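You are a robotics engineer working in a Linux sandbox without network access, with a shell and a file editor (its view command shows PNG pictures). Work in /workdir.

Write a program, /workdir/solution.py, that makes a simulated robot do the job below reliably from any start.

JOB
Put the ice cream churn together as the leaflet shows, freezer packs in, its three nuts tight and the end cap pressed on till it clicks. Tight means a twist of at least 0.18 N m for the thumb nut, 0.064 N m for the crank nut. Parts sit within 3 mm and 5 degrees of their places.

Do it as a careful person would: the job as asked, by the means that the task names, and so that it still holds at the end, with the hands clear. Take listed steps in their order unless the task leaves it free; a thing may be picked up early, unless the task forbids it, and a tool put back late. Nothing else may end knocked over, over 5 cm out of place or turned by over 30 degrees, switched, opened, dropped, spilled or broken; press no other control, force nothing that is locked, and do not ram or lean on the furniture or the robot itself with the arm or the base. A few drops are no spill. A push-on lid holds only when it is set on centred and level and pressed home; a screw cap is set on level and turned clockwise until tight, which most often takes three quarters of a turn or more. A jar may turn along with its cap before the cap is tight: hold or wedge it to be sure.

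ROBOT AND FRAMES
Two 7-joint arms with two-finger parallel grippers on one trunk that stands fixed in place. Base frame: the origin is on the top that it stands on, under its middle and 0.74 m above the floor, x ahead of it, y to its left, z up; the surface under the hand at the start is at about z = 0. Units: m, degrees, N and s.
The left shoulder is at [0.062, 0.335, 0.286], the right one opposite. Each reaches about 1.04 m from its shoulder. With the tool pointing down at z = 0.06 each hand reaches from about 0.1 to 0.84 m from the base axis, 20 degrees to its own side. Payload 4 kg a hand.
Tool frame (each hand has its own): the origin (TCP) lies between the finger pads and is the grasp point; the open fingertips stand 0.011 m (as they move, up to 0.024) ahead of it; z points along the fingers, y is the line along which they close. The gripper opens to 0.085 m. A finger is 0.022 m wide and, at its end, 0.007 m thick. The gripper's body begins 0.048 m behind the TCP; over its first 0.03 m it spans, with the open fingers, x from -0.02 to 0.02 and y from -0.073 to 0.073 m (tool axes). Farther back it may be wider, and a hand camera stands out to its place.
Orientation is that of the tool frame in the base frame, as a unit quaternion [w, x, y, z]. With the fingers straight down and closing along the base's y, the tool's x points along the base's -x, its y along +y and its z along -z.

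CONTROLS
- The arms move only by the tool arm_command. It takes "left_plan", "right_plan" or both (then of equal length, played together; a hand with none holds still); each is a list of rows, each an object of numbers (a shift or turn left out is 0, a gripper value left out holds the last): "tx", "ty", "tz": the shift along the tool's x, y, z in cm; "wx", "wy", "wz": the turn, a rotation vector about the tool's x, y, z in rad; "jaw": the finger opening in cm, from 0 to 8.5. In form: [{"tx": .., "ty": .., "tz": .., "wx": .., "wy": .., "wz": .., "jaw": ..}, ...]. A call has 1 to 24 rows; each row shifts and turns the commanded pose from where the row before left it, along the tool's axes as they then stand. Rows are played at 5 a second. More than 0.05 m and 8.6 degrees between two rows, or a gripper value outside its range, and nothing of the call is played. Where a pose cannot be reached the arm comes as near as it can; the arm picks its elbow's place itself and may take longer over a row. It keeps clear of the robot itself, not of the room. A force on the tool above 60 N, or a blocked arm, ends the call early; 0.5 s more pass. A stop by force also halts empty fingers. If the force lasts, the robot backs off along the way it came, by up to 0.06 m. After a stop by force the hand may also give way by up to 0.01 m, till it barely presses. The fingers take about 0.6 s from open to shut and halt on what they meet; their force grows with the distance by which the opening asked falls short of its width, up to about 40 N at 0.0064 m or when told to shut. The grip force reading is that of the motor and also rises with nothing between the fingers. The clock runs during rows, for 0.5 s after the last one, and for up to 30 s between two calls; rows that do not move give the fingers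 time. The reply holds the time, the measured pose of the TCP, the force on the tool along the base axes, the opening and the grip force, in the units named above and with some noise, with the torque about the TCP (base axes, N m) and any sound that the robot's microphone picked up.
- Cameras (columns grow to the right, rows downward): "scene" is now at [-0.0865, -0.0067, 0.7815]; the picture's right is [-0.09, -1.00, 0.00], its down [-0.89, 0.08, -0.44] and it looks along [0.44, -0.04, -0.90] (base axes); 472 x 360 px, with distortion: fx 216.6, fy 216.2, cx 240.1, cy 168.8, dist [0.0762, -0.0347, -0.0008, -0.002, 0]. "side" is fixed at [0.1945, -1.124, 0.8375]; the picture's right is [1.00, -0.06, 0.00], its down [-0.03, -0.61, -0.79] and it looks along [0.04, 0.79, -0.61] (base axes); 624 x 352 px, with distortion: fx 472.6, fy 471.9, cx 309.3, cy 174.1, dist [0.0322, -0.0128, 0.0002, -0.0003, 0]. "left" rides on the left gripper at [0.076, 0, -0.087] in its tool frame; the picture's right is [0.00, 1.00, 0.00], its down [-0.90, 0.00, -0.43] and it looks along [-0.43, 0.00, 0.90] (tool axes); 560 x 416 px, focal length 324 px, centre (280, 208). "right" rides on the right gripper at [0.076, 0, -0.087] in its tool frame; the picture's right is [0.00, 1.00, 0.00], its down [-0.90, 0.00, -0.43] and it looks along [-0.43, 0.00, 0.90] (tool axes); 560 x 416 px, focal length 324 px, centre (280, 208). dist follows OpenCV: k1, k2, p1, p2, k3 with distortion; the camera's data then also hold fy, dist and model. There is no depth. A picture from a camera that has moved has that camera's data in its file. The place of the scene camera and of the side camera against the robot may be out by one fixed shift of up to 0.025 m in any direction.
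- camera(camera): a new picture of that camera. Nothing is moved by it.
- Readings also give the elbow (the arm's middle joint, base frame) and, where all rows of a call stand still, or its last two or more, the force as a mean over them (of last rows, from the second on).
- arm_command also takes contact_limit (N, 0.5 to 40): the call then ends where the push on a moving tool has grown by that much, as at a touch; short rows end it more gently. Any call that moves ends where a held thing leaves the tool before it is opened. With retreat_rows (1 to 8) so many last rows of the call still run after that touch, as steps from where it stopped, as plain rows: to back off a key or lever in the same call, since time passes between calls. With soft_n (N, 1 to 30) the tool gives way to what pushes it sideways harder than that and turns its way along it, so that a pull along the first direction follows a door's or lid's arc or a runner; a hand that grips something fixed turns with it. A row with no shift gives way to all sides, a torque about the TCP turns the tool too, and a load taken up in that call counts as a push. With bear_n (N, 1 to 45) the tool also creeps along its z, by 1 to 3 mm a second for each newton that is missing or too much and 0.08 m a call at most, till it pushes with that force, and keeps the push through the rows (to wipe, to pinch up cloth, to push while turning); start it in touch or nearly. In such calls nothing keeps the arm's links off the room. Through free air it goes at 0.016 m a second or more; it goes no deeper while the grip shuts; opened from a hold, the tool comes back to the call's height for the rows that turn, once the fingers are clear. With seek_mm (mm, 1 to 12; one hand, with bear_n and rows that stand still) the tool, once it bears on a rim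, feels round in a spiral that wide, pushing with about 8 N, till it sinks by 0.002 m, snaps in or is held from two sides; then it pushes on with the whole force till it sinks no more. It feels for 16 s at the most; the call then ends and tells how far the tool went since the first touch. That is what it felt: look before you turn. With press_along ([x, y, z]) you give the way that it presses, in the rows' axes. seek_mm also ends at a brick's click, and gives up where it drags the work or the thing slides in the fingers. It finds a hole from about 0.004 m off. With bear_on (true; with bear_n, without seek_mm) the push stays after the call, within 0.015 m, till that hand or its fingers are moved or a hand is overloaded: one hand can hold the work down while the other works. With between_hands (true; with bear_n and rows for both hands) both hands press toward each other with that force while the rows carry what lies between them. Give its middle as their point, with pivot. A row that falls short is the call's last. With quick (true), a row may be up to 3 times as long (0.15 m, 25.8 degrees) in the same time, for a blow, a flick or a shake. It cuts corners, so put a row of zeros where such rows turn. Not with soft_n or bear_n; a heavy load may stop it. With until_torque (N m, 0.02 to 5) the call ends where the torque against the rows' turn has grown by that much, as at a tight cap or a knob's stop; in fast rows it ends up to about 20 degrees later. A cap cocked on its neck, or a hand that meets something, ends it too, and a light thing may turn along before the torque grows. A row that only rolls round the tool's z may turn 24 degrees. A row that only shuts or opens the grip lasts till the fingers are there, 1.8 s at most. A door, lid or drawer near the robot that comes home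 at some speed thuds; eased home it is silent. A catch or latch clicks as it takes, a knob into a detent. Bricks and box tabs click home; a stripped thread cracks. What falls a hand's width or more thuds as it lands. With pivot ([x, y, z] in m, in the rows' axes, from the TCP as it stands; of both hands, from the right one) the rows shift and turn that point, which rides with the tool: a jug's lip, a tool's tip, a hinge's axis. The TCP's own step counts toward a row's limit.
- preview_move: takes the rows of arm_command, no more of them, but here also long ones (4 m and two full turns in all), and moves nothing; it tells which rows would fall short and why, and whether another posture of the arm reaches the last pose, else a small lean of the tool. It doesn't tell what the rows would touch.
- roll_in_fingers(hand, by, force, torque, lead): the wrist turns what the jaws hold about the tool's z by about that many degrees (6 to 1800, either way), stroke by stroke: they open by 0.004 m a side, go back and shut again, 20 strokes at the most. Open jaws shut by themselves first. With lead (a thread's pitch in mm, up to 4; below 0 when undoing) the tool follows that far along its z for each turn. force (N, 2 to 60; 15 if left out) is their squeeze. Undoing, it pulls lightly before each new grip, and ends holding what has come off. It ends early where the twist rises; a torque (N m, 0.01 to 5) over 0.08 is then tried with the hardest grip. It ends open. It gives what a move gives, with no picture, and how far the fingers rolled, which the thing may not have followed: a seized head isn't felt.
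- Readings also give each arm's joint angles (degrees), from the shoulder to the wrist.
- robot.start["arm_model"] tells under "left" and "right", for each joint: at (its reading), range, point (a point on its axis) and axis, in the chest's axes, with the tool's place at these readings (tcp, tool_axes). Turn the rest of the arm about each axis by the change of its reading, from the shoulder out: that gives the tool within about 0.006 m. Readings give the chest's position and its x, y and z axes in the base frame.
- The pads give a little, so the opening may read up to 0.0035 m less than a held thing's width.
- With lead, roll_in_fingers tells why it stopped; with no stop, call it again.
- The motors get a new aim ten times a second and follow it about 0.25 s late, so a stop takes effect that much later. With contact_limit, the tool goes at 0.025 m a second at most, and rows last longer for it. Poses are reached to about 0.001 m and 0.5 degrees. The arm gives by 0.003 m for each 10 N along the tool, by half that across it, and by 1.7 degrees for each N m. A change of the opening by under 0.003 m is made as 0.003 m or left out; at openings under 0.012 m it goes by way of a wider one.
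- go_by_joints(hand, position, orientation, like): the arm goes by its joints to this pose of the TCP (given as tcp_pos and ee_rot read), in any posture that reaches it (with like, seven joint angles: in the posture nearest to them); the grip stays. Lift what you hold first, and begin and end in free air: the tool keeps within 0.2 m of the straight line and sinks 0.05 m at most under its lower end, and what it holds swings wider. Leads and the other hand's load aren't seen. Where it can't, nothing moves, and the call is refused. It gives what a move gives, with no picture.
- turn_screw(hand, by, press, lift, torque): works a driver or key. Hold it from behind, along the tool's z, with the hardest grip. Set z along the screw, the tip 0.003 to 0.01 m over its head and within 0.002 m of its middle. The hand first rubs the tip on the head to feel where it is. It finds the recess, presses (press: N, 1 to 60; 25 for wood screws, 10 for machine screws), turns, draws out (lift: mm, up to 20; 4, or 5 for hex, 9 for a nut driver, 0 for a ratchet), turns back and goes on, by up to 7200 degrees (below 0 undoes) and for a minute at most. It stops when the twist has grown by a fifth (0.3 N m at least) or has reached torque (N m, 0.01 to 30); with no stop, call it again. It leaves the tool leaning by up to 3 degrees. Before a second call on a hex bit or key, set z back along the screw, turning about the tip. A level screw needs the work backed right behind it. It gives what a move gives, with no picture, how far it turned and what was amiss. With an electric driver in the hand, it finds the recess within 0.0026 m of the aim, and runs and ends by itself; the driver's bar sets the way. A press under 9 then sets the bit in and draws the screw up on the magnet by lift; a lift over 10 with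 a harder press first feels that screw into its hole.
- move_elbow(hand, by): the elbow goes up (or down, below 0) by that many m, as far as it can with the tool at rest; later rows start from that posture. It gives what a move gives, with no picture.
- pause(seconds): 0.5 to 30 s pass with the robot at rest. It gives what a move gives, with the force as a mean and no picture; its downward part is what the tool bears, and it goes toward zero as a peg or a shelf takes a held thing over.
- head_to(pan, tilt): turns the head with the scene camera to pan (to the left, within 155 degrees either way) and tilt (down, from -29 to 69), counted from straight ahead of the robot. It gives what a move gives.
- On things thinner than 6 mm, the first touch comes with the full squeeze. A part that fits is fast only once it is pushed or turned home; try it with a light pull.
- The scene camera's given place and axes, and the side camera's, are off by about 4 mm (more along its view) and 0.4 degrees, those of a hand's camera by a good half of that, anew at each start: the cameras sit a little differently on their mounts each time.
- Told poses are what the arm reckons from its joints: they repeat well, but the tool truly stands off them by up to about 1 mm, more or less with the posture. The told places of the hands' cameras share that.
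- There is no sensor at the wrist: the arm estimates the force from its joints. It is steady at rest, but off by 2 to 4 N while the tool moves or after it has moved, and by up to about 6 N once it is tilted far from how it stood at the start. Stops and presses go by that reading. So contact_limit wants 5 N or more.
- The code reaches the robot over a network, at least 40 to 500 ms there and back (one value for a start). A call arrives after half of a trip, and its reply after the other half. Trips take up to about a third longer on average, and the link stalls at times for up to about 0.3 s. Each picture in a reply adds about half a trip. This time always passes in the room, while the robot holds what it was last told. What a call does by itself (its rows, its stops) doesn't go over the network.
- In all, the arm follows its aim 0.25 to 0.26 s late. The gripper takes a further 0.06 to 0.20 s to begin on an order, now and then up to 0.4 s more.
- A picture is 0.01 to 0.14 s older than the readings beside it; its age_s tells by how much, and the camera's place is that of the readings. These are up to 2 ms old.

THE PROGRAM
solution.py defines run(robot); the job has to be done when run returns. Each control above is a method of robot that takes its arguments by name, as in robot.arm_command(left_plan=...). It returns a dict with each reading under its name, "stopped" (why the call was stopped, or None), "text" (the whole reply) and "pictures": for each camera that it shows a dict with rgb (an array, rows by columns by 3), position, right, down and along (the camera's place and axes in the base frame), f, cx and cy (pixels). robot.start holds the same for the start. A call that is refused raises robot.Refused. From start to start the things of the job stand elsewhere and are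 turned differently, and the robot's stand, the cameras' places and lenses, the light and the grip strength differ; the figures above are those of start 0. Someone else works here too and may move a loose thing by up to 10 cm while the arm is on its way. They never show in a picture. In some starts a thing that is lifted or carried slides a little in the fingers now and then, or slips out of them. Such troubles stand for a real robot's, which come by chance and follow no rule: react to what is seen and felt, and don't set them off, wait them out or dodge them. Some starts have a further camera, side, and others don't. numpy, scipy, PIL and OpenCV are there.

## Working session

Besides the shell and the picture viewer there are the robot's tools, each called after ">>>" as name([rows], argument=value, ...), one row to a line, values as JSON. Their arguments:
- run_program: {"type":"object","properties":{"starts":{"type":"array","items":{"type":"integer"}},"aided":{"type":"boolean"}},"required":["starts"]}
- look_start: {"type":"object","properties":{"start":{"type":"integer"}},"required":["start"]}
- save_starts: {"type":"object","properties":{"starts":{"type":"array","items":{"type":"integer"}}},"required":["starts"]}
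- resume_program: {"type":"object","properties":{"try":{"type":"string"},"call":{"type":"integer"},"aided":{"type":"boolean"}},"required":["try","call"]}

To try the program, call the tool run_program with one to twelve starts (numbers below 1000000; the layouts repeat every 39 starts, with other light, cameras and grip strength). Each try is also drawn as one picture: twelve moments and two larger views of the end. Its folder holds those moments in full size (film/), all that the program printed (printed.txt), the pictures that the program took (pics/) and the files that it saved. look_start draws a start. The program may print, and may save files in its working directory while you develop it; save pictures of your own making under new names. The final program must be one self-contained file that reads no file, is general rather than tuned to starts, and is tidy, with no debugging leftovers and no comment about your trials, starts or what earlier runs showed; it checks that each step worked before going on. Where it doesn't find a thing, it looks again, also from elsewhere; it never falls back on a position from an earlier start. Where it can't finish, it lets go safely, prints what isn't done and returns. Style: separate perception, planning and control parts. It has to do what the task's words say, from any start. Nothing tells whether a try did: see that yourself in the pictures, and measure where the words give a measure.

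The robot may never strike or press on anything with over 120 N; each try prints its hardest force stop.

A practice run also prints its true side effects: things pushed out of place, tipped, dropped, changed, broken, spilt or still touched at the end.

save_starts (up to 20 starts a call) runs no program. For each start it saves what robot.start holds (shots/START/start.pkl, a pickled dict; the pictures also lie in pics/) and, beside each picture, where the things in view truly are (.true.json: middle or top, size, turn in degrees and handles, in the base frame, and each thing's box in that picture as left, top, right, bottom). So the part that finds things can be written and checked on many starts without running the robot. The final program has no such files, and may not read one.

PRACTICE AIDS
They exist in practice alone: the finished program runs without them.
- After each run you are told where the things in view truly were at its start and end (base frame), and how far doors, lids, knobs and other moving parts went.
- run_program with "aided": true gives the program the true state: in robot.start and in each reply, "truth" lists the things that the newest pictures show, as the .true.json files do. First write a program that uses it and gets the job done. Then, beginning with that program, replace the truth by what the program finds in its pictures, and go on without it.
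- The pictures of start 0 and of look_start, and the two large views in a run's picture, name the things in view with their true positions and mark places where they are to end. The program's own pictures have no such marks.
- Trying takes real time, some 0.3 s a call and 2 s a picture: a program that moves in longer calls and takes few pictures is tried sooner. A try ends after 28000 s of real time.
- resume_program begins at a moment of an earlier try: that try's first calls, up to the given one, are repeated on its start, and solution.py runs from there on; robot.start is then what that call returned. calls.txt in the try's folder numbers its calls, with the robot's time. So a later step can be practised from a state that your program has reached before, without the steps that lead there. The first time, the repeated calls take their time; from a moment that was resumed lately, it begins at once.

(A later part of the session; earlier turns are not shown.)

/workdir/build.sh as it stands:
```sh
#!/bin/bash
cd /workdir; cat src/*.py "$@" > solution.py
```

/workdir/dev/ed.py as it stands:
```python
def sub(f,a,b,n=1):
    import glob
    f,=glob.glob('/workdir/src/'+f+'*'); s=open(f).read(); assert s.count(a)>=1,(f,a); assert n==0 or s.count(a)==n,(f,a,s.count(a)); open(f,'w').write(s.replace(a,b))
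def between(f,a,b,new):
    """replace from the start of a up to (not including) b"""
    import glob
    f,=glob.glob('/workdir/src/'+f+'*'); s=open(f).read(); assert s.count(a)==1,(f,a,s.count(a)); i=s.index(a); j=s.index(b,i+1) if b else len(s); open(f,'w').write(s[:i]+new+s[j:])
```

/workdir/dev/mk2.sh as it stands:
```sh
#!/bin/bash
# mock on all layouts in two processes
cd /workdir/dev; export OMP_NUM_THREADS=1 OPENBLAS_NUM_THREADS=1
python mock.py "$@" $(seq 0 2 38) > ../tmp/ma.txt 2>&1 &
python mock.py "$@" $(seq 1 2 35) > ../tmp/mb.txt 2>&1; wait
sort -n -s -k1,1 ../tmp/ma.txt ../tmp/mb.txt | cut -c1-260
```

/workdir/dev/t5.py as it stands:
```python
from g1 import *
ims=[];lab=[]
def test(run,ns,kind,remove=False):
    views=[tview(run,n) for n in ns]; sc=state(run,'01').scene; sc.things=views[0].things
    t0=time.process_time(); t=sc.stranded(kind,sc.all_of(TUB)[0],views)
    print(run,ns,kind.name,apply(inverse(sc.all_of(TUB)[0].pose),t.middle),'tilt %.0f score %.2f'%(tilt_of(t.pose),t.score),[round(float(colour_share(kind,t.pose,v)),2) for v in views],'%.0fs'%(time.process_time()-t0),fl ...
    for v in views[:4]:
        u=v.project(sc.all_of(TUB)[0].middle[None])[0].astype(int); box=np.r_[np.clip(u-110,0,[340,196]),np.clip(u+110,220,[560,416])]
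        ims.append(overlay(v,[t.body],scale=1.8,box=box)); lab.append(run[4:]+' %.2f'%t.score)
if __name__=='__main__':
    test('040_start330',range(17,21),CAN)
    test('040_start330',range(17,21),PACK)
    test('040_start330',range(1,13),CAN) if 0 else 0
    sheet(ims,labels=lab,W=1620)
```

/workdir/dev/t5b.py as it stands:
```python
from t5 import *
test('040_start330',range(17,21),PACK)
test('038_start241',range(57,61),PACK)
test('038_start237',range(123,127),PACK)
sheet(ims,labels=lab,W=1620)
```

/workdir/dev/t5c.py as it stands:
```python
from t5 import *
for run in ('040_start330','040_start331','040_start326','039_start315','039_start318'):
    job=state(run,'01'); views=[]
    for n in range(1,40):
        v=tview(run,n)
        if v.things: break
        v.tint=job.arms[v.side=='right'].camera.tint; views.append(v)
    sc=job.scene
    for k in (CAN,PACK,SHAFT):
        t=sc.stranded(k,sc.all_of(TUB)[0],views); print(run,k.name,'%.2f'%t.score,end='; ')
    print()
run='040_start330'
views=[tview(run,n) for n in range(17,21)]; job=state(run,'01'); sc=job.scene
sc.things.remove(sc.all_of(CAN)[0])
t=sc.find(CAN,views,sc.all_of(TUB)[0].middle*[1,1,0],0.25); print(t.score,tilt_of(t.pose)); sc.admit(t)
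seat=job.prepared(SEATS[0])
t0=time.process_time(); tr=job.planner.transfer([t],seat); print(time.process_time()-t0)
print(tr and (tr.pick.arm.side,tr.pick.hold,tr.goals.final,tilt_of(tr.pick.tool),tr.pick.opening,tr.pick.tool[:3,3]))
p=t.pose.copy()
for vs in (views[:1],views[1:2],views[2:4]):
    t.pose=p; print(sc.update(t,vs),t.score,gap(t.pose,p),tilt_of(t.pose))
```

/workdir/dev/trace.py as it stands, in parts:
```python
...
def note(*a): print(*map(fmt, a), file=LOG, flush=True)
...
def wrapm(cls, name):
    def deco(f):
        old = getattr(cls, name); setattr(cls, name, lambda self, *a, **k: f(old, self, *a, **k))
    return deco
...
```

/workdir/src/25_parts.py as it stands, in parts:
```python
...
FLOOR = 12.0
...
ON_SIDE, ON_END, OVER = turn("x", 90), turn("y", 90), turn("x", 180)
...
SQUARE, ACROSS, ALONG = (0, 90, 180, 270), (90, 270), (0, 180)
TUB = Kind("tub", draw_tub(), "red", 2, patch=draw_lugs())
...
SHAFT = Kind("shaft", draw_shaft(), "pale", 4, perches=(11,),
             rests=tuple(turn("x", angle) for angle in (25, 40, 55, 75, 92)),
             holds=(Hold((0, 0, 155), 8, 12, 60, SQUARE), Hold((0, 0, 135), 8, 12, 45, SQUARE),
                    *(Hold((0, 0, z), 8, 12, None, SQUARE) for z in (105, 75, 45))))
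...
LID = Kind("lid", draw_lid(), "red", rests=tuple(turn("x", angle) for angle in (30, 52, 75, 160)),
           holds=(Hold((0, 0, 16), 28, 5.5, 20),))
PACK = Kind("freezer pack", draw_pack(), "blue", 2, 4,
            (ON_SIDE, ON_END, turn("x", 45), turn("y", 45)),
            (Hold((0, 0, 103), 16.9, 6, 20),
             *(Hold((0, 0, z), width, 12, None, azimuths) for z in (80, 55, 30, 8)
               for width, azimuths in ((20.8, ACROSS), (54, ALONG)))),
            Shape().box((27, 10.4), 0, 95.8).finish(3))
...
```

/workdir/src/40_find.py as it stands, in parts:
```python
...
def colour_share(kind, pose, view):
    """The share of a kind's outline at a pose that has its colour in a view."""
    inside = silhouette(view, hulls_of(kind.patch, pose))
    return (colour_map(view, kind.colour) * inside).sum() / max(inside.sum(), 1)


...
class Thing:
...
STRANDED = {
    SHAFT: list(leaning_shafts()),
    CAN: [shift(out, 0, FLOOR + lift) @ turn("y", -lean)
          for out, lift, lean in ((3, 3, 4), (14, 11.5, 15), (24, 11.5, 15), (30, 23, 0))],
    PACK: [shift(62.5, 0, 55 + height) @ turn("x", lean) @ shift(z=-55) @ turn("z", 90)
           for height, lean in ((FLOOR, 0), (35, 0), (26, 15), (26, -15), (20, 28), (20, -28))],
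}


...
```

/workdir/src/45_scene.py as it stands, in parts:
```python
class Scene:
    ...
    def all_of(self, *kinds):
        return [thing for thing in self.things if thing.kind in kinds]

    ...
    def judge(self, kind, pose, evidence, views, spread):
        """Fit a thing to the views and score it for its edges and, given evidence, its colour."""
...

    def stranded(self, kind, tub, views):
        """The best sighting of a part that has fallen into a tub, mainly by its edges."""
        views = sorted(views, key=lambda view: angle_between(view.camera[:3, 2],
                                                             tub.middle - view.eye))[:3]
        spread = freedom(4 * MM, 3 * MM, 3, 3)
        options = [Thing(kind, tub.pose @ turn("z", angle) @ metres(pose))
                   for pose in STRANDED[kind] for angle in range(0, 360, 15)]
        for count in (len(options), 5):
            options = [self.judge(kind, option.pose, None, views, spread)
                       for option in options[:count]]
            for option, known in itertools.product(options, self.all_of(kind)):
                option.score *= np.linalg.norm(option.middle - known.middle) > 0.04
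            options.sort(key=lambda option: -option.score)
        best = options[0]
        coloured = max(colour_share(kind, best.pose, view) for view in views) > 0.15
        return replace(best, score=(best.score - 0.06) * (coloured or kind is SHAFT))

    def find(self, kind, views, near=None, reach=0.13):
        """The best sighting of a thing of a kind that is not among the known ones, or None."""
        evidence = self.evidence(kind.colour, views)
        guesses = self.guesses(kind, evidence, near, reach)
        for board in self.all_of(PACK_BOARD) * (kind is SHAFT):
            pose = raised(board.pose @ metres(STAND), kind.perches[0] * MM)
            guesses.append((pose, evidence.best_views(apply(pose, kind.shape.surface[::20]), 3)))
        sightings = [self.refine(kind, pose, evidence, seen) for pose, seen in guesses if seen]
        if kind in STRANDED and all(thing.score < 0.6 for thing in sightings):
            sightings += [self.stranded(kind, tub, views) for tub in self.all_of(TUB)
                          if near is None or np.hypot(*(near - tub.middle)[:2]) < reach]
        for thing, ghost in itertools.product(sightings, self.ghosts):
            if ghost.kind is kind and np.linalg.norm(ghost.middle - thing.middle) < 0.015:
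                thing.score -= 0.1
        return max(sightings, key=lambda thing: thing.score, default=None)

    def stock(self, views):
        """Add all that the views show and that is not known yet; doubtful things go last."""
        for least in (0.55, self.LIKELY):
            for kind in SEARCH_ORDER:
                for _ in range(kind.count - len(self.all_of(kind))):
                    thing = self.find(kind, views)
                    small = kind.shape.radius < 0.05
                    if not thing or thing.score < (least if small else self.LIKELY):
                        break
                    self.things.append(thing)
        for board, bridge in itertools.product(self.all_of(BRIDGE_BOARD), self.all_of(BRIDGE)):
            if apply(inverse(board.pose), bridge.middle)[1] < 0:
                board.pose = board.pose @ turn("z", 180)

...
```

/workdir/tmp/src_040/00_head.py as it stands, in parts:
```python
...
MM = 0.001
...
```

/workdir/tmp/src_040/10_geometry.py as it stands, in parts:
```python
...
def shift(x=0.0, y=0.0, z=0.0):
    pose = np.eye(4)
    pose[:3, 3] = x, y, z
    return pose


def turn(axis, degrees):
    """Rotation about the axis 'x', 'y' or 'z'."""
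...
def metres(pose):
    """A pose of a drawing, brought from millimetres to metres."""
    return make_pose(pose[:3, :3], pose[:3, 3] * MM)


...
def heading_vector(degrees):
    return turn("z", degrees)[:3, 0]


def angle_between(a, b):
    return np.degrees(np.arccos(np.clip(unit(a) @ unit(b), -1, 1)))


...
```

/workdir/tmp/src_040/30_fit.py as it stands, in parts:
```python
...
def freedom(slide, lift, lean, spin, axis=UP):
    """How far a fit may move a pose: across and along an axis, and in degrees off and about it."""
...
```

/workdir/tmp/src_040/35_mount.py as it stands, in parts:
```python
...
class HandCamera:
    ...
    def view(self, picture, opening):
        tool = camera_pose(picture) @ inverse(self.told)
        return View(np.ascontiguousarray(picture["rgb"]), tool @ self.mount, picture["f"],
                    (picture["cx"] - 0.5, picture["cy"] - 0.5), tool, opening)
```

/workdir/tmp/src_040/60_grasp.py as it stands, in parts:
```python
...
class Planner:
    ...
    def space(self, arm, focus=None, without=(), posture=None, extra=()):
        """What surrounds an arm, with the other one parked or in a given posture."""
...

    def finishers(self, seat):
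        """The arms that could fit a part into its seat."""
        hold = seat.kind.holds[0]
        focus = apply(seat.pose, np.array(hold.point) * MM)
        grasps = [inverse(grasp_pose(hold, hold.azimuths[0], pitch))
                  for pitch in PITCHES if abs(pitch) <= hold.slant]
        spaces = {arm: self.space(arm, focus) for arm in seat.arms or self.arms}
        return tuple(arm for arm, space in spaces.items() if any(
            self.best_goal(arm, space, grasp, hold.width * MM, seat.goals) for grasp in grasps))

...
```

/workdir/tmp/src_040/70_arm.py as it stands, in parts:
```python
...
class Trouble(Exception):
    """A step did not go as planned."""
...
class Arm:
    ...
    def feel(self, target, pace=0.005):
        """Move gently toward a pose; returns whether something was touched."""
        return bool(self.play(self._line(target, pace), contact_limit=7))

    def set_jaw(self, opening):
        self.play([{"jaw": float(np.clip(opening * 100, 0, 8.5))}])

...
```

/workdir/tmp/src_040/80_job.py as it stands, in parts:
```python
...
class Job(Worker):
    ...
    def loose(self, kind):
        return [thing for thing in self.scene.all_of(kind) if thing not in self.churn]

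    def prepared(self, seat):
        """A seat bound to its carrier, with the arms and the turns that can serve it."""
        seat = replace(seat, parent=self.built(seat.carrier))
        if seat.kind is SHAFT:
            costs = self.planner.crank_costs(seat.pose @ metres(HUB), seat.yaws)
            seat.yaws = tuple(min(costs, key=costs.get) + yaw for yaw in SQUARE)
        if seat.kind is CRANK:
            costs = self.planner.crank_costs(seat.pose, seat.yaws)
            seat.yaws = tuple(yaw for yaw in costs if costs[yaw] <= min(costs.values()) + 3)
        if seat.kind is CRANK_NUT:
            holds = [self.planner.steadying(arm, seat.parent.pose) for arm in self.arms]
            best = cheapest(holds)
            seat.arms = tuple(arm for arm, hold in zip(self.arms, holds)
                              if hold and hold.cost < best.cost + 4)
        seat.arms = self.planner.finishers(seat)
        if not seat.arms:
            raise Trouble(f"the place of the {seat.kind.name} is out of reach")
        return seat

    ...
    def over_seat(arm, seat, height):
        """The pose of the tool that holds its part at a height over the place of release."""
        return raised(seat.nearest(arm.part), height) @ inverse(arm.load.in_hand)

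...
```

```bash
cd /workdir/dev; export OMP_NUM_THREADS=1 OPENBLAS_NUM_THREADS=1
cat > /tmp/e.py <<'E'
from ed import *
sub('45','''    def find(self, kind, views, near=None, reach=0.13):
        """The best sighting of a thing of a kind that is not among the known ones, or None."""
''','''    def find(self, kind, views, near=None, reach=0.13, fallen=True):
        """The best sighting of a thing of a kind that is not among the known ones, or None.

        One that may have fallen is also looked for in the tub.
        """
''')
sub('45','''        if kind in STRANDED and all(''','''        if fallen and kind in STRANDED and all(''')
sub('45','''[:2]) < reach]''','''[:2]) < 0.7 * reach]''')
sub('45','''thing = self.find(kind, views)
''','''thing = self.find(kind, views, fallen=False)
''')
sub('60','''    def finishers(self, seat):
        """The arms that could fit a part into its seat."""''','''    def finishers(self, things, seat):
        """The arms that could fit one of some things into its seat."""''')
sub('60','''self.space(arm, focus) for arm in seat.arms''','''self.space(arm, focus, things) for arm in seat.arms''')
sub('80','self.planner.finishers(seat)','self.planner.finishers(self.loose(seat.kind), seat)')
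sub('40','''           for height, lean in ((FLOOR, 0), (35, 0), (26, 15), (26, -15), (20, 28), (20, -28))],
''','''           for height, lean in ((FLOOR, 0), (35, 0), (26, 15), (26, -15), (20, 28), (20, -28))]
    + [shift(48, 0, 142) @ turn("z", yaw) @ ON_SIDE @ shift(z=-55) for yaw in ALONG],
''')
E
PYTHONPATH=. python /tmp/e.py; sed -i 's/^for run in (.*):/for run in ():/' t5c.py; python t5c.py; python t5b.py; grep -n "finishers\|'find'" *.py | head
```

```text
0.7512943737442577 17.414638604753836
1.245152021
('right', Hold(point=(np.float64(37.1091885521632), np.float64(21.424999999999997), np.float64(108.0)), width=4, depth=20, slant=20, azimuths=(30, 210)), True, np.float64(162.58536139524617), 0.018000000000000002, array([ 0.3222, -0.1178,  0.1433]))
True 0.6582022289406637 0.0010501104991227648 17.36660571644435
True 0.6584069829744873 0.0010213325945017794 17.394660001026594
True 0.8254382636028046 0.0007314905843622806 17.461185033347665
040_start330 range(17, 21) freezer pack [-0.049  -0.0394  0.066 ] tilt 7 score 0.00 [0.0, 0.0, 0.02, 0.0] 6s
038_start241 range(57, 61) freezer pack [-0.0053  0.0554  0.0905] tilt 4 score 0.00 [0.0, 0.0, 0.0, 0.0] 7s
038_start237 range(123, 127) freezer pack [-0.0436  0.0483  0.0596] tilt 1 score 0.00 [0.0, 0.0, 0.0, 0.0] 7s
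```

View /workdir/tmp/m.png

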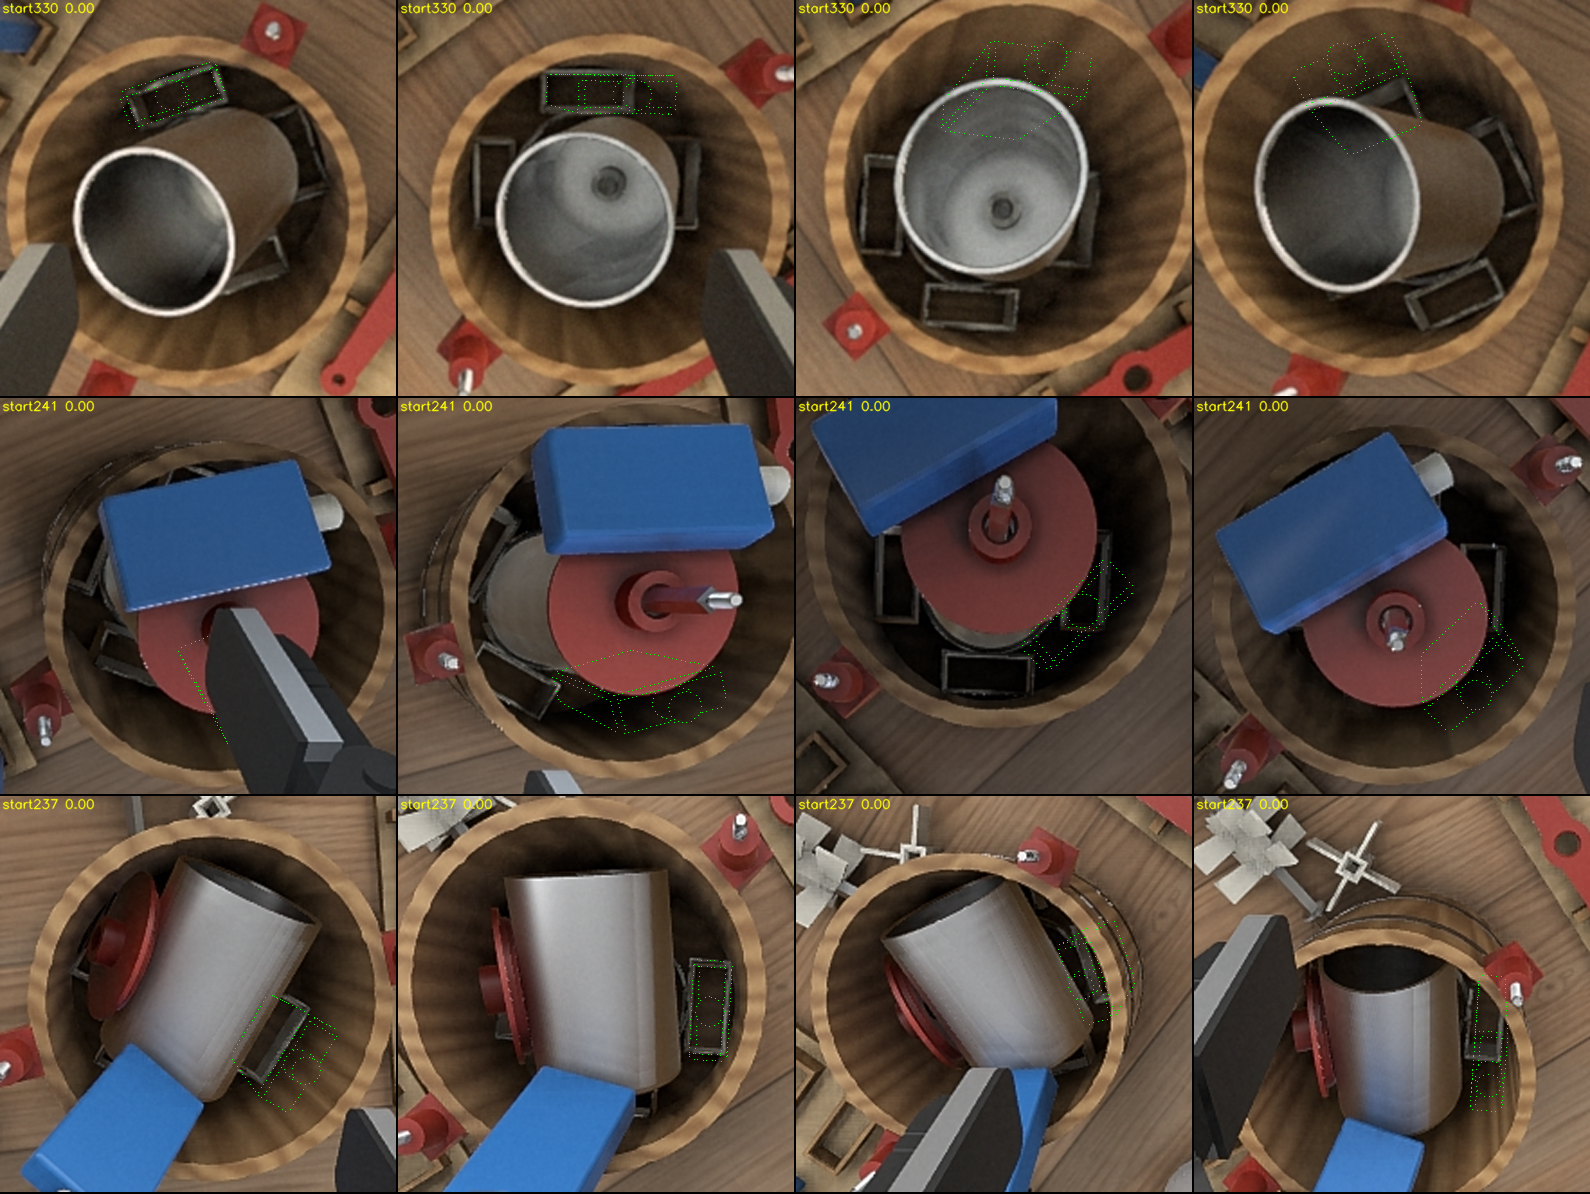

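```bash
cd /workdir/dev; export OMP_NUM_THREADS=1 OPENBLAS_NUM_THREADS=1
cat > /tmp/e.py <<'E'
from ed import *
import re
f='/workdir/src/45_scene.py'; s=open(f).read()
a=s.index('    def stranded('); b=s.index('    def find(')
s=s[:a]+'''    def stranded(self, kind, tub, views):
        """The best sightings of a part that has fallen into a tub, scored by their edges."""
        views = sorted(views, key=lambda view: angle_between(view.camera[:3, 2],
                                                             tub.middle - view.eye))[:3]

        def possible(thing):
            if any(np.linalg.norm(thing.middle - old.middle) < 0.04 for old in self.all_of(kind)):
                return False
            return kind is SHAFT or any(colour_share(kind, thing.pose, view) > 0.2 for view in views)

        spread = freedom(4 * MM, 3 * MM, 3, 3)
        options = [Thing(kind, tub.pose @ turn("z", angle) @ metres(pose))
                   for pose in STRANDED[kind] for angle in range(0, 360, 15)]
        for _ in range(3):
            options = [self.judge(kind, option.pose, None, views, spread)
                       for option in filter(possible, options)]
            options = sorted(filter(possible, options), key=lambda option: -option.score)[:5]
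        return [replace(option, score=option.score - 0.06) for option in options]

'''+s[b:]
open(f,'w').write(s)
sub('45','''            sightings += [self.stranded(kind, tub, views) for tub in self.all_of(TUB)
                          if near is None or np.hypot(*(near - tub.middle)[:2]) < 0.7 * reach]
''','''            for tub in self.all_of(TUB):
                if near is None or np.hypot(*(near - tub.middle)[:2]) < 0.7 * reach:
                    sightings += self.stranded(kind, tub, views)
''')
E
PYTHONPATH=. python /tmp/e.py; sed -i 's/t=sc.stranded(kind,sc.all_of(TUB)\[0\],views)/t=(sc.stranded(kind,sc.all_of(TUB)[0],views)+[Thing(kind,np.eye(4))])[0]/' t5.py; sed -i "s/range(17,21),PACK/range(17,21),CAN/" t5b.py; python t5b.py;  awk 'length>100' ../src/*.py; grep -n "stranded\|shaft_in" *.py | cut -c1-150
```

```text
040_start330 range(17, 21) can [-0.0012  0.0001  0.0814] tilt 17 score 0.75 [0.96, 1.0, 1.0, 0.96] 4s
038_start241 range(57, 61) freezer pack [-0.0122 -0.0486  0.1436] tilt 89 score 0.51 [0.95, 0.91, 0.95, 0.97] 4s
038_start237 range(123, 127) freezer pack [0.0231 0.0696 0.0902] tilt 2 score 0.34 [0.46, 0.35, 0.3, 0.26] 2s
            return kind is SHAFT or any(colour_share(kind, thing.pose, view) > 0.2 for view in views)
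t5.py:5:    t0=time.process_time(); t=(sc.stranded(kind,sc.all_of(TUB)[0],views)+[Thing(kind,np.eye(4))])[0]
t5c.py:10:        t=sc.stranded(k,sc.all_of(TUB)[0],views); print(run,k.name,'%.2f'%t.score,end='; ')
tmp1.py:13:    vs=[tview(run,n) for n in ns]; t=sc.shaft_in(sc.all_of(TUB)[0],sc.evidence('pale',vs)); print('ghost',t.score)
```

View /workdir/tmp/m.png

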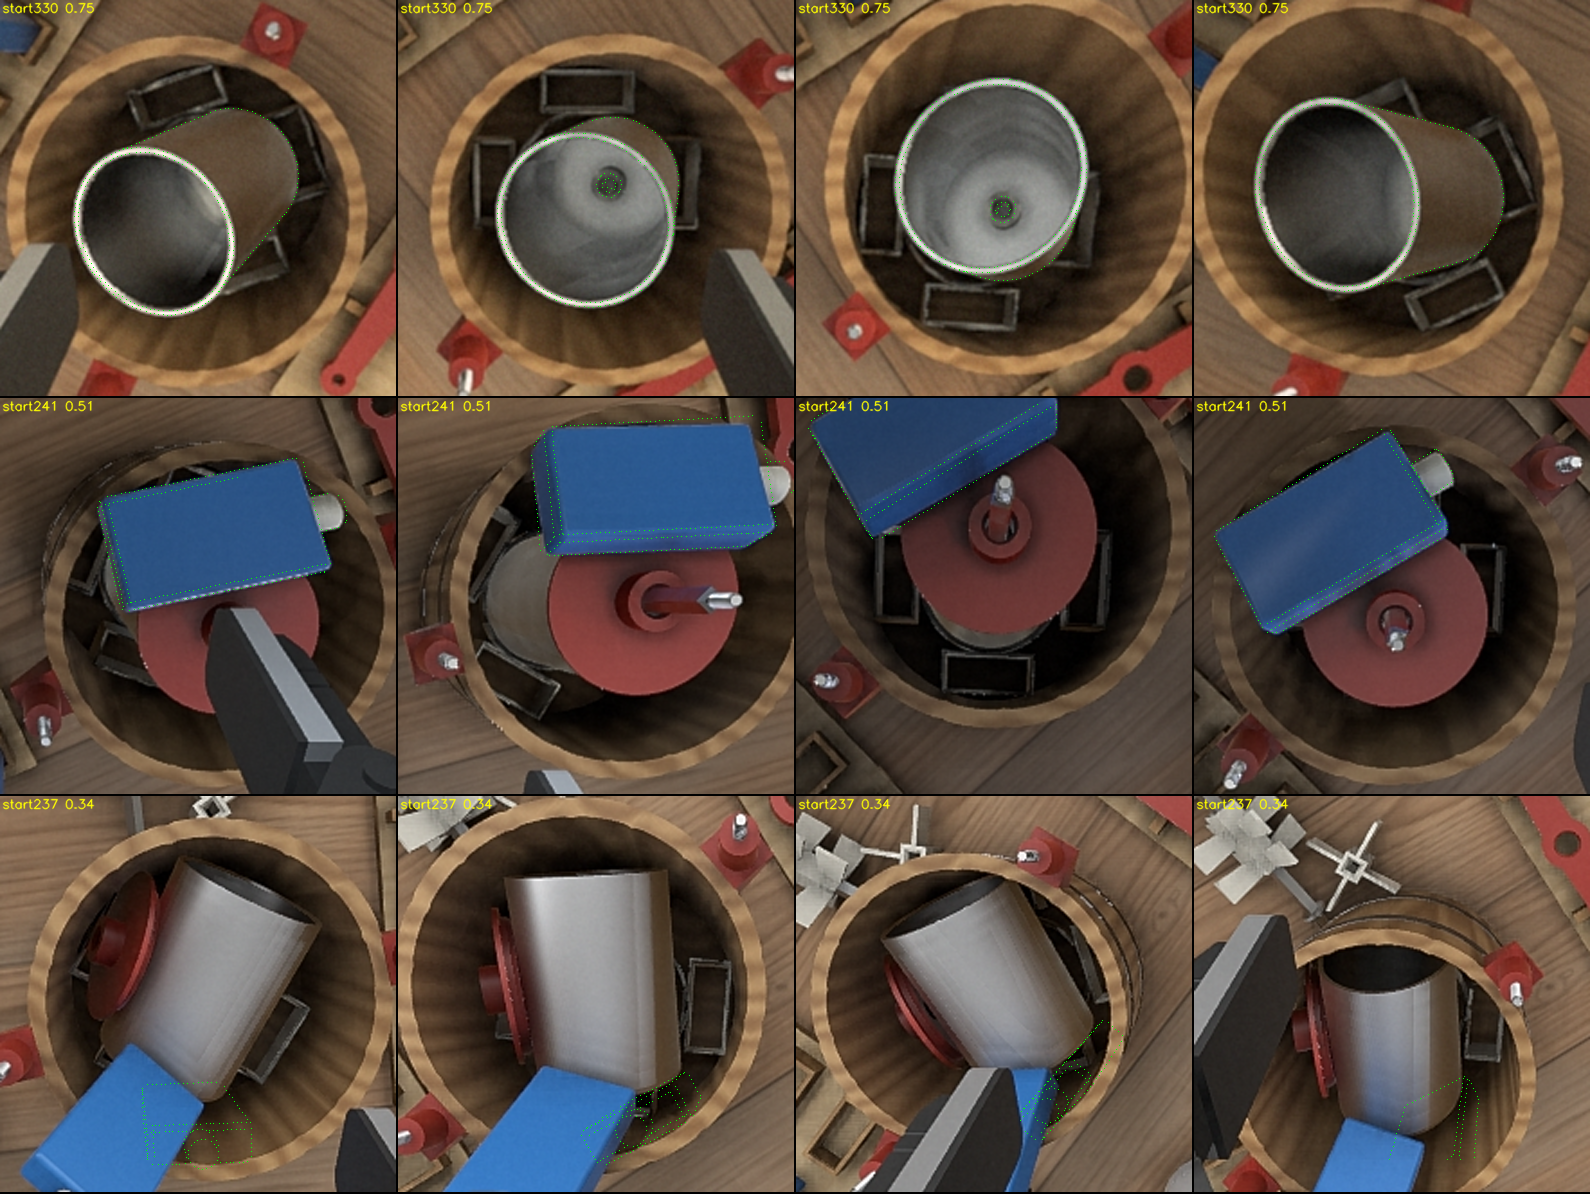

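```bash
cd /workdir/dev; export OMP_NUM_THREADS=1 OPENBLAS_NUM_THREADS=1
cat > /tmp/e.py <<'E'
from ed import *
sub('45','''            if any(np.linalg.norm(thing.middle - old.middle) < 0.04 for old in self.all_of(kind)):
                return False
            return kind is SHAFT or any(colour_share(kind, thing.pose, view) > 0.2 for view in views)
''','''            coloured = (colour_share(kind, thing.pose, view) > 0.2 for view in views)
            return (kind is SHAFT or any(coloured)) and all(
                np.linalg.norm(thing.middle - known.middle) > 0.04 for known in self.all_of(kind))
''')
E
PYTHONPATH=. python /tmp/e.py; cat tmp1.py; sed -n 1,12p mock.py; time ./mk2.sh -n -s3 -kcan
```

```text
from p1 import *
run='019_start88'; job=state(run,'02'); sc=job.scene; sc.things.remove(sc.all_of(SHAFT)[0])
vs=[tview(run,n) for n in range(19,23)]; near=np.array([0.27,-0.137,0]); t0=time.time()
t=sc.find(SHAFT,vs,near,0.25); sc.things.append(t); print(t.middle,tilt_of(t.pose),t.score,time.time()-t0)
sheet([overlay(v,[t.body],size=420,pad=40) for v in vs],W=1800)
seat=job.prepared(SEATS[1]); t0=time.time(); tr=job.planner.transfer([t],seat)
print(tr and (tr.pick.arm.side,tr.pick.hold.point,tr.pick.pitch,tr.cost,tr.goals.final),time.time()-t0)
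v=tview(run,18); P=t.pose
for w in([v],[v,vs[0]]):
    t.pose=P; t0=time.time(); print(sc.update(t,w),t.middle,tilt_of(t.pose),t.score,time.time()-t0)
run='018_start39'; job=state(run,'02'); sc=job.scene; sc.things.remove(sc.all_of(SHAFT)[0])
for ns in(range(17,21),[17],[19],[19,20]):
    vs=[tview(run,n) for n in ns]; t=sc.shaft_in(sc.all_of(TUB)[0],sc.evidence('pale',vs)); print('ghost',t.score)
# kinematic mock with perfect perception: mock.py [-v] [-pSLIP] [-sSEED] [-kNAME] starts
from lib import *
import types,traceback,os
K={k.name:k for k in SEARCH_ORDER}; SC=pickle.load(open('/workdir/tmp/scenes.pkl','rb'))
OPT={a[1]:a[2:] for a in sys.argv[1:] if a[0]=='-'}; V='v' in OPT; PS=float(OPT.get('p',0)); SEED=int(OPT.get('s',0))
W=None
def say(*a):
    W.log.append(' '.join(map(str,a)))
    if V: print('   ',*a)
def f3(p): return str(np.round(np.array(p)*1000).astype(int))
class World:
    class Refused(Exception): pass
fails 0 of 20 runs; cpu [2, 2, 2, 2, 2, 2, 1, 2, 2, 2, 2, 2, 2, 2, 2, 2, 2, 2, 2, 2]
fails 0 of 18 runs; cpu [2, 1, 1, 1, 2, 1, 2, 2, 1, 1, 1, 2, 2, 2, 2, 2, 2, 2]
real	0m35.314s
user	1m4.027s
sys	0m0.523s
```

```bash
cd /workdir/dev; export OMP_NUM_THREADS=1 OPENBLAS_NUM_THREADS=1
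head -10 tmp1.py > /tmp/t.py; PYTHONPATH=. python /tmp/t.py 2>&1 | tail -5
cat > x_tub.py <<'E'

# ---- practice only: let parts fall just over their seats, to exercise the recovery
import random
RNG = random.Random(time.time()); DONE = set()
SEATS = SEATS[:2] + SEATS[5:9]
@wrapm(Job, 'lower')
def _(old, self, arm, seat):
    n = len(self.churn)
    if n in DONE or seat.kind is LID: return old(self, arm, seat)
    DONE.add(n)
    if seat.kind is PACK: off = seat.pose[:3, 1] * RNG.choice((-1, 1)) * RNG.uniform(0.004, 0.016); h = RNG.uniform(0.035, 0.12)
    else: off = heading_vector(RNG.uniform(0, 360)) * RNG.uniform(0.006, 0.018); h = RNG.uniform(0.035, 0.07)
    arm.feel(shift(*off) @ self.over_seat(arm, seat, h))
    load = arm.load; load.thing.pose = arm.part; arm.lost, arm.load = load.thing, None
    note('  DROP', load.thing.kind.name, off / MM, h)
    arm.set_jaw(arm.opening + 0.005)
    raise Trouble('let fall')
E
cd ..; ./build.sh dev/trace.py dev/x_tub.py
```

```text
  File "/workdir/dev/g1.py", line 1, in <module>
    from lib import *
  File "/workdir/dev/lib.py", line 2, in <module>
    import numpy as np, cv2
ModuleNotFoundError: No module named 'cv2'
```

>>> run_program(starts=[330,300,305,310])

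```text
start 330: the program ran to its end; ended at 945 s after 353 calls; force stops 0; side effects: none; picture: runs/041_start330/film.png
truly, at the start (base frame, m): churn tub middle [0.294, -0.123, 0.084], turned -172.0 degrees; cream can middle [0.453, 0.233, 0.067], turned 17.0 degrees; dasher shaft middle [0.43, 0.051, 0.101], turned -92.0 degrees; paddle middle [0.196, -0.381, 0.022], turned -4.0 degrees; paddle middle [0.302, -0.386, 0.022], turned 178.0 degrees; paddle middle [0.463, -0.413, 0.022], turned 107.0 degrees; can lid middle [0.267, 0.164, 0.019], turned 176.0 degrees; freezer pack middle [0.188, 0.06, 0.063], turned -92.0 degrees; freezer pack middle [0.383, 0.114, 0.063], turned -34.0 degrees; freezer pack middle [0.308, 0.055, 0.063], turned -92.0 degrees; freezer pack middle [0.315, 0.258, 0.063], turned -180.0 degrees; bridge middle [0.325, -0.278, 0.022], turned 0.0 degrees; bushing middle [0.209, -0.447, 0.017], turned -90.0 degrees; crank middle [0.302, -0.46, 0.04], turned 0.0 degrees; crank grip middle [0.416, -0.5, 0.031], turned 177.0 degrees; thumb nut middle [0.086, 0.233, 0.007], turned 18.0 degrees
truly, at the end (base frame, m): churn tub middle [0.294, -0.123, 0.084], turned -173.0 degrees; cream can middle [0.293, -0.123, 0.071], turned 27.0 degrees; dasher shaft middle [0.293, -0.123, 0.107], turned -132.0 degrees; paddle middle [0.196, -0.381, 0.022], turned -4.0 degrees; paddle middle [0.302, -0.386, 0.022], turned 178.0 degrees; paddle middle [0.463, -0.413, 0.022], turned 107.0 degrees; can lid middle [0.293, -0.123, 0.135], turned 154.0 degrees; freezer pack middle [0.343, -0.162, 0.067], turned 52.0 degrees; freezer pack middle [0.07, -0.598, 0.011], turned -103.0 degrees; freezer pack middle [0.255, -0.172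, 0.067], turned 143.0 degrees; freezer pack middle [0.331, -0.073, 0.067], turned 143.0 degrees; bridge middle [0.325, -0.278, 0.022], turned 0.0 degrees; bushing middle [0.209, -0.447, 0.017], turned -90.0 degrees; crank middle [0.302, -0.46, 0.04], turned 0.0 degrees; crank grip middle [0.416, -0.5, 0.031], turned 177.0 degrees; thumb nut middle [0.086, 0.233, 0.007], turned 18.0 degrees
8 troubles

start 300: the program ran to its end; ended at 906 s after 385 calls; force stops 0; side effects: none; picture: runs/041_start300/film.png
truly, at the start (base frame, m): churn tub middle [0.282, 0.256, 0.084], turned -95.0 degrees; cream can middle [0.473, 0.595, 0.067], turned 125.0 degrees; dasher shaft middle [0.462, 0.45, 0.101], turned -90.0 degrees; paddle middle [0.217, -0.046, 0.022], turned -36.0 degrees; paddle middle [0.316, -0.031, 0.022], turned -36.0 degrees; paddle middle [0.415, -0.017, 0.022], turned -36.0 degrees; can lid middle [0.084, 0.513, 0.011], turned 56.0 degrees; freezer pack middle [0.22, 0.45, 0.063], turned -90.0 degrees; freezer pack middle [0.358, 0.495, 0.063], turned 173.0 degrees; freezer pack middle [0.376, 0.552, 0.063], turned 104.0 degrees; freezer pack middle [0.311, 0.55, 0.063], turned -61.0 degrees; bridge middle [0.302, 0.063, 0.022], turned 9.0 degrees; bushing middle [0.214, -0.123, 0.017], turned -81.0 degrees; crank middle [0.308, -0.121, 0.04], turned 9.0 degrees; crank grip middle [0.462, -0.1, 0.031], turned 117.0 degrees; thumb nut middle [0.282, 0.684, 0.009], turned 33.0 degrees
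truly, at the end (base frame, m): churn tub middle [0.282, 0.256, 0.084], turned -95.0 degrees; cream can middle [0.282, 0.256, 0.071], turned -13.0 degrees; dasher shaft middle [0.283, 0.256, 0.107], turned -151.0 degrees; paddle middle [0.217, -0.046, 0.022], turned -36.0 degrees; paddle middle [0.316, -0.031, 0.022], turned -36.0 degrees; paddle middle [0.415, -0.017, 0.022], turned -36.0 degrees; can lid middle [0.282, 0.256, 0.135], turned 27.0 degrees; freezer pack middle [0.322, 0.209, 0.067], turned -140.0 degrees; freezer pack middle [0.585, -0.301, 0.027], turned 120.0 degrees; freezer pack middle [0.242, 0.304, 0.067], turned 40.0 degrees; freezer pack middle [0.235, 0.217, 0.067], turned -50.0 degrees; bridge middle [0.302, 0.063, 0.022], turned 9.0 degrees; bushing middle [0.214, -0.123, 0.017], turned -81.0 degrees; crank middle [0.308, -0.121, 0.04], turned 9.0 degrees; crank grip middle [0.462, -0.1, 0.031], turned 117.0 degrees; thumb nut middle [0.282, 0.684, 0.009], turned 33.0 degrees
7 troubles

start 305: the program ran to its end; ended at 1308 s after 699 calls; force stops 0; side effects: none; picture: runs/041_start305/film.png
truly, at the start (base frame, m): churn tub middle [0.294, -0.132, 0.084], turned -92.0 degrees; cream can middle [0.384, 0.25, 0.067], turned -85.0 degrees; dasher shaft middle [0.462, 0.05, 0.101], turned -90.0 degrees; paddle middle [0.199, -0.415, 0.022], turned 153.0 degrees; paddle middle [0.34, -0.41, 0.022], turned -45.0 degrees; paddle middle [0.476, -0.424, 0.022], turned -38.0 degrees; can lid middle [0.109, 0.189, 0.011], turned 73.0 degrees; freezer pack middle [0.126, 0.092, 0.011], turned 58.0 degrees; freezer pack middle [0.339, 0.127, 0.063], turned 91.0 degrees; freezer pack middle [0.34, 0.05, 0.063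], turned -90.0 degrees; freezer pack middle [0.42, -0.053, 0.011], turned 130.0 degrees; bridge middle [0.34, -0.315, 0.022], turned 0.0 degrees; bushing middle [0.46, -0.53, 0.017], turned -143.0 degrees; crank middle [0.319, -0.497, 0.04], turned 0.0 degrees; crank grip middle [0.355, -0.543, 0.031], turned -44.0 degrees; thumb nut middle [0.225, 0.25, 0.015], turned -90.0 degrees
truly, at the end (base frame, m): churn tub middle [0.294, -0.132, 0.084], turned -92.0 degrees; cream can middle [0.295, -0.133, 0.071], turned -85.0 degrees; dasher shaft middle [0.278, -0.16, 0.105], turned -77.0 degrees; paddle middle [0.199, -0.415, 0.022], turned 153.0 degrees; paddle middle [0.34, -0.41, 0.022], turned -45.0 degrees; paddle middle [0.476, -0.424, 0.022], turned -38.0 degrees; can lid middle [0.109, 0.189, 0.011], turned 73.0 degrees; freezer pack middle [0.126, 0.092, 0.011], turned 58.0 degrees; freezer pack middle [0.339, 0.127, 0.063], turned 91.0 degrees; freezer pack middle [0.34, 0.05, 0.063], turned -90.0 degrees; freezer pack middle [0.42, -0.053, 0.011], turned 130.0 degrees; bridge middle [0.34, -0.315, 0.022], turned 0.0 degrees; bushing middle [0.46, -0.53, 0.017], turned -143.0 degrees; crank middle [0.319, -0.497, 0.04], turned 0.0 degrees; crank grip middle [0.355, -0.543, 0.031], turned -44.0 degrees; thumb nut middle [0.225, 0.25, 0.015], turned -90.0 degrees
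Stopped, because the shaft is nowhere to be seen. Not fitted: shaft, lid, freezer pack, freezer pack, freezer pack.
11 troubles

start 310: the program ran to its end; ended at 745 s after 310 calls; force stops 0; side effects: none; picture: runs/041_start310/film.png
truly, at the start (base frame, m): churn tub middle [0.28, 0.054, 0.084], turned -85.0 degrees; cream can middle [0.402, 0.427, 0.067], turned 102.0 degrees; dasher shaft middle [0.462, 0.25, 0.101], turned -90.0 degrees; paddle middle [0.468, -0.381, 0.02], turned -66.0 degrees; paddle middle [0.34, -0.21, 0.022], turned -45.0 degrees; paddle middle [0.475, -0.211, 0.022], turned 95.0 degrees; can lid middle [0.241, 0.368, 0.019], turned 102.0 degrees; freezer pack middle [0.172, 0.267, 0.055], turned -88.0 degrees; freezer pack middle [0.436, 0.176, 0.055], turned -11.0 degrees; freezer pack middle [0.34, 0.25, 0.063], turned -90.0 degrees; freezer pack middle [0.339, 0.323, 0.063], turned -173.0 degrees; bridge middle [0.34, -0.115, 0.022], turned 0.0 degrees; bushing middle [0.235, -0.239, 0.017], turned 91.0 degrees; crank middle [0.319, -0.297, 0.04], turned 0.0 degrees; crank grip middle [0.201, -0.378, 0.023], turned 54.0 degrees; thumb nut middle [0.225, 0.45, 0.015], turned -90.0 degrees
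truly, at the end (base frame, m): churn tub middle [0.28, 0.054, 0.084], turned -85.0 degrees; cream can middle [0.28, 0.055, 0.071], turned 66.0 degrees; dasher shaft middle [0.28, 0.055, 0.107], turned -155.0 degrees; paddle middle [0.468, -0.381, 0.02], turned -66.0 degrees; paddle middle [0.34, -0.21, 0.022], turned -45.0 degrees; paddle middle [0.475, -0.211, 0.022], turned 95.0 degrees; can lid middle [0.28, 0.055, 0.135], turned 82.0 degrees; freezer pack middle [0.172, 0.267, 0.055], turned -88.0 degrees; freezer pack middle [0.327, 0.015, 0.067], turned 49.0 degrees; freezer pack middle [0.32, 0.102, 0.067], turned 140.0 degrees; freezer pack middle [0.233, 0.094, 0.067], turned 50.0 degrees; bridge middle [0.34, -0.115, 0.022], turned 0.0 degrees; bushing middle [0.235, -0.239, 0.017], turned 91.0 degrees; crank middle [0.319, -0.297, 0.04], turned 0.0 degrees; crank grip middle [0.201, -0.378, 0.023], turned 54.0 degrees; thumb nut middle [0.225, 0.45, 0.015], turned -90.0 degrees
5 troubles
```

```bash
cd /workdir; for r in runs/041_*; do echo "-- $r"; awk '/^== step/{st=$3" "$4} /TROUBLE|DROP/{print st": "substr($0,1,120)}' $r/log.txt | uniq -f3; done; grep -v "^ *\(glide\|feel\|swing\|jaw\)" runs/041_start305/log.txt | sed -n '/DROP shaft/,+60p' | cut -c1-200; ls /tmp/*.py
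```

```text
-- runs/041_start300
1 can:   DROP can [12.8 1.9 0.0] 0.0411
1 can:   TROUBLE 43 v14 let fall
2 shaft:   DROP shaft [-10.3 -1.5 0.0] 0.043
2 shaft:   TROUBLE 87 v22 let fall
4 freezer:   DROP freezer pack [-3.8 -3.3 0.0] 0.087
4 freezer:   TROUBLE 180 v46 let fall
4 freezer:   TROUBLE 217 v53 the freezer pack slipped out of the fingers
4 freezer:   TROUBLE 235 v58 the freezer pack slipped out of the fingers
5 freezer:   DROP freezer pack [8.4 -9.9 -0.0] 0.118
5 freezer:   TROUBLE 279 v67 let fall
6 freezer:   DROP freezer pack [-10.9 -9.3 0.0] 0.0635
6 freezer:   TROUBLE 338 v77 let fall
-- runs/041_start305
1 can:   DROP can [1.3 7.0 0.0] 0.0406
1 can:   TROUBLE 40 v14 let fall
2 shaft:   DROP shaft [-11.4 -10.6 0.0] 0.0525
2 shaft:   TROUBLE 82 v23 let fall
2 shaft:   TROUBLE 162 v57 the shaft is not where it was
2 shaft:   TROUBLE 233 v89 the shaft is nowhere to be seen
2 shaft:   TROUBLE 297 v117 the shaft is nowhere to be seen
2 shaft:   TROUBLE 361 v145 the shaft is nowhere to be seen
2 shaft:   TROUBLE 425 v173 the shaft is nowhere to be seen
2 shaft:   TROUBLE 489 v201 the shaft is nowhere to be seen
2 shaft:   TROUBLE 553 v229 the shaft is nowhere to be seen
2 shaft:   TROUBLE 623 v259 the shaft is not where it was
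2 shaft:   TROUBLE 697 v291 the shaft is nowhere to be seen
-- runs/041_start310
1 can:   DROP can [5.2 16.8 0.0] 0.037
1 can:   TROUBLE 43 v14 let fall
2 shaft:   DROP shaft [-10.4 12.4 0.0] 0.0647
2 shaft:   TROUBLE 88 v24 let fall
4 freezer:   DROP freezer pack [5.9 7.0 0.0] 0.119
4 freezer:   TROUBLE 155 v36 let fall
5 freezer:   DROP freezer pack [6.1 -5.2 -0.0] 0.111
5 freezer:   TROUBLE 199 v46 let fall
6 freezer:   DROP freezer pack [8.3 9.9 0.0] 0.0608
6 freezer:   TROUBLE 260 v58 let fall
-- runs/041_start330
1 can:   DROP can [-3.3 5.9 0.0] 0.0689
1 can:   TROUBLE 40 v14 let fall
2 shaft:   DROP shaft [14.1 -3.9 0.0] 0.0601
2 shaft:   TROUBLE 58 v18 let fall
4 freezer:   DROP freezer pack [4.4 -3.4 -0.0] 0.0491
4 freezer:   TROUBLE 126 v31 let fall
4 freezer:   TROUBLE 158 v37 the freezer pack slipped out of the fingers
5 freezer:   DROP freezer pack [-9.4 -12.1 0.0] 0.0675
5 freezer:   TROUBLE 205 v46 let fall
6 freezer:   TROUBLE 260 v57 the freezer pack slipped out of the fingers
6 freezer:   TROUBLE 279 v61 the left arm refused a move: it found no way there; nothing moved
6 freezer:   DROP freezer pack [-5.2 4.0 0.0] 0.046
6 freezer:   TROUBLE 302 v64 let fall
  DROP shaft [-11.4 -10.6 0.0] 0.0525
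  TROUBLE 82 v23 let fall
  found v55 shaft [283.6 -150.8 109.7] tilt 17 0.436
== step 2 shaft call 153 t 289 real 354 rss 261
  plan left [283.6 -150.8 109.7] pitch 0 hold 0 cost 1.66 final 0.5s
  update v56 shaft True [-45.2 -33.3 -11.5][-3.0 -28.9 -166.0] tilt 36.4 score 0.557
  update v57 shaft False [0.0 0.0 0.0][0.0 0.0 0.0] tilt 17 score 0.557
  TROUBLE 162 v57 the shaft is not where it was
  TROUBLE 233 v89 the shaft is nowhere to be seen
== step 2 shaft call 233 t 445 real 532 rss 279
  TROUBLE 297 v117 the shaft is nowhere to be seen
== step 2 shaft call 297 t 561 real 656 rss 279
  TROUBLE 361 v145 the shaft is nowhere to be seen
== step 2 shaft call 361 t 675 real 776 rss 282
  TROUBLE 425 v173 the shaft is nowhere to be seen
== step 2 shaft call 425 t 792 real 916 rss 282
  TROUBLE 489 v201 the shaft is nowhere to be seen
== step 2 shaft call 489 t 911 real 1037 rss 286
  TROUBLE 553 v229 the shaft is nowhere to be seen
== step 2 shaft call 553 t 1029 real 1158 rss 288
  found v257 shaft [487.6 52.5 101.0] tilt 0.000317 0.424
  plan right [487.6 52.5 101.0] pitch 0 hold 0 cost 0.632 final 0.4s
  update v258 shaft False [0.0 0.0 0.0][0.0 0.0 0.0] tilt 0.000317 score 0.424
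  update v259 shaft False [0.0 0.0 0.0][0.0 0.0 0.0] tilt 0.000317 score 0.424
  TROUBLE 623 v259 the shaft is not where it was
  TROUBLE 697 v291 the shaft is nowhere to be seen
== end 699 t 1308 real 1436 rss 290
/tmp/e.py
/tmp/e1.py
/tmp/q.py
/tmp/t.py
```

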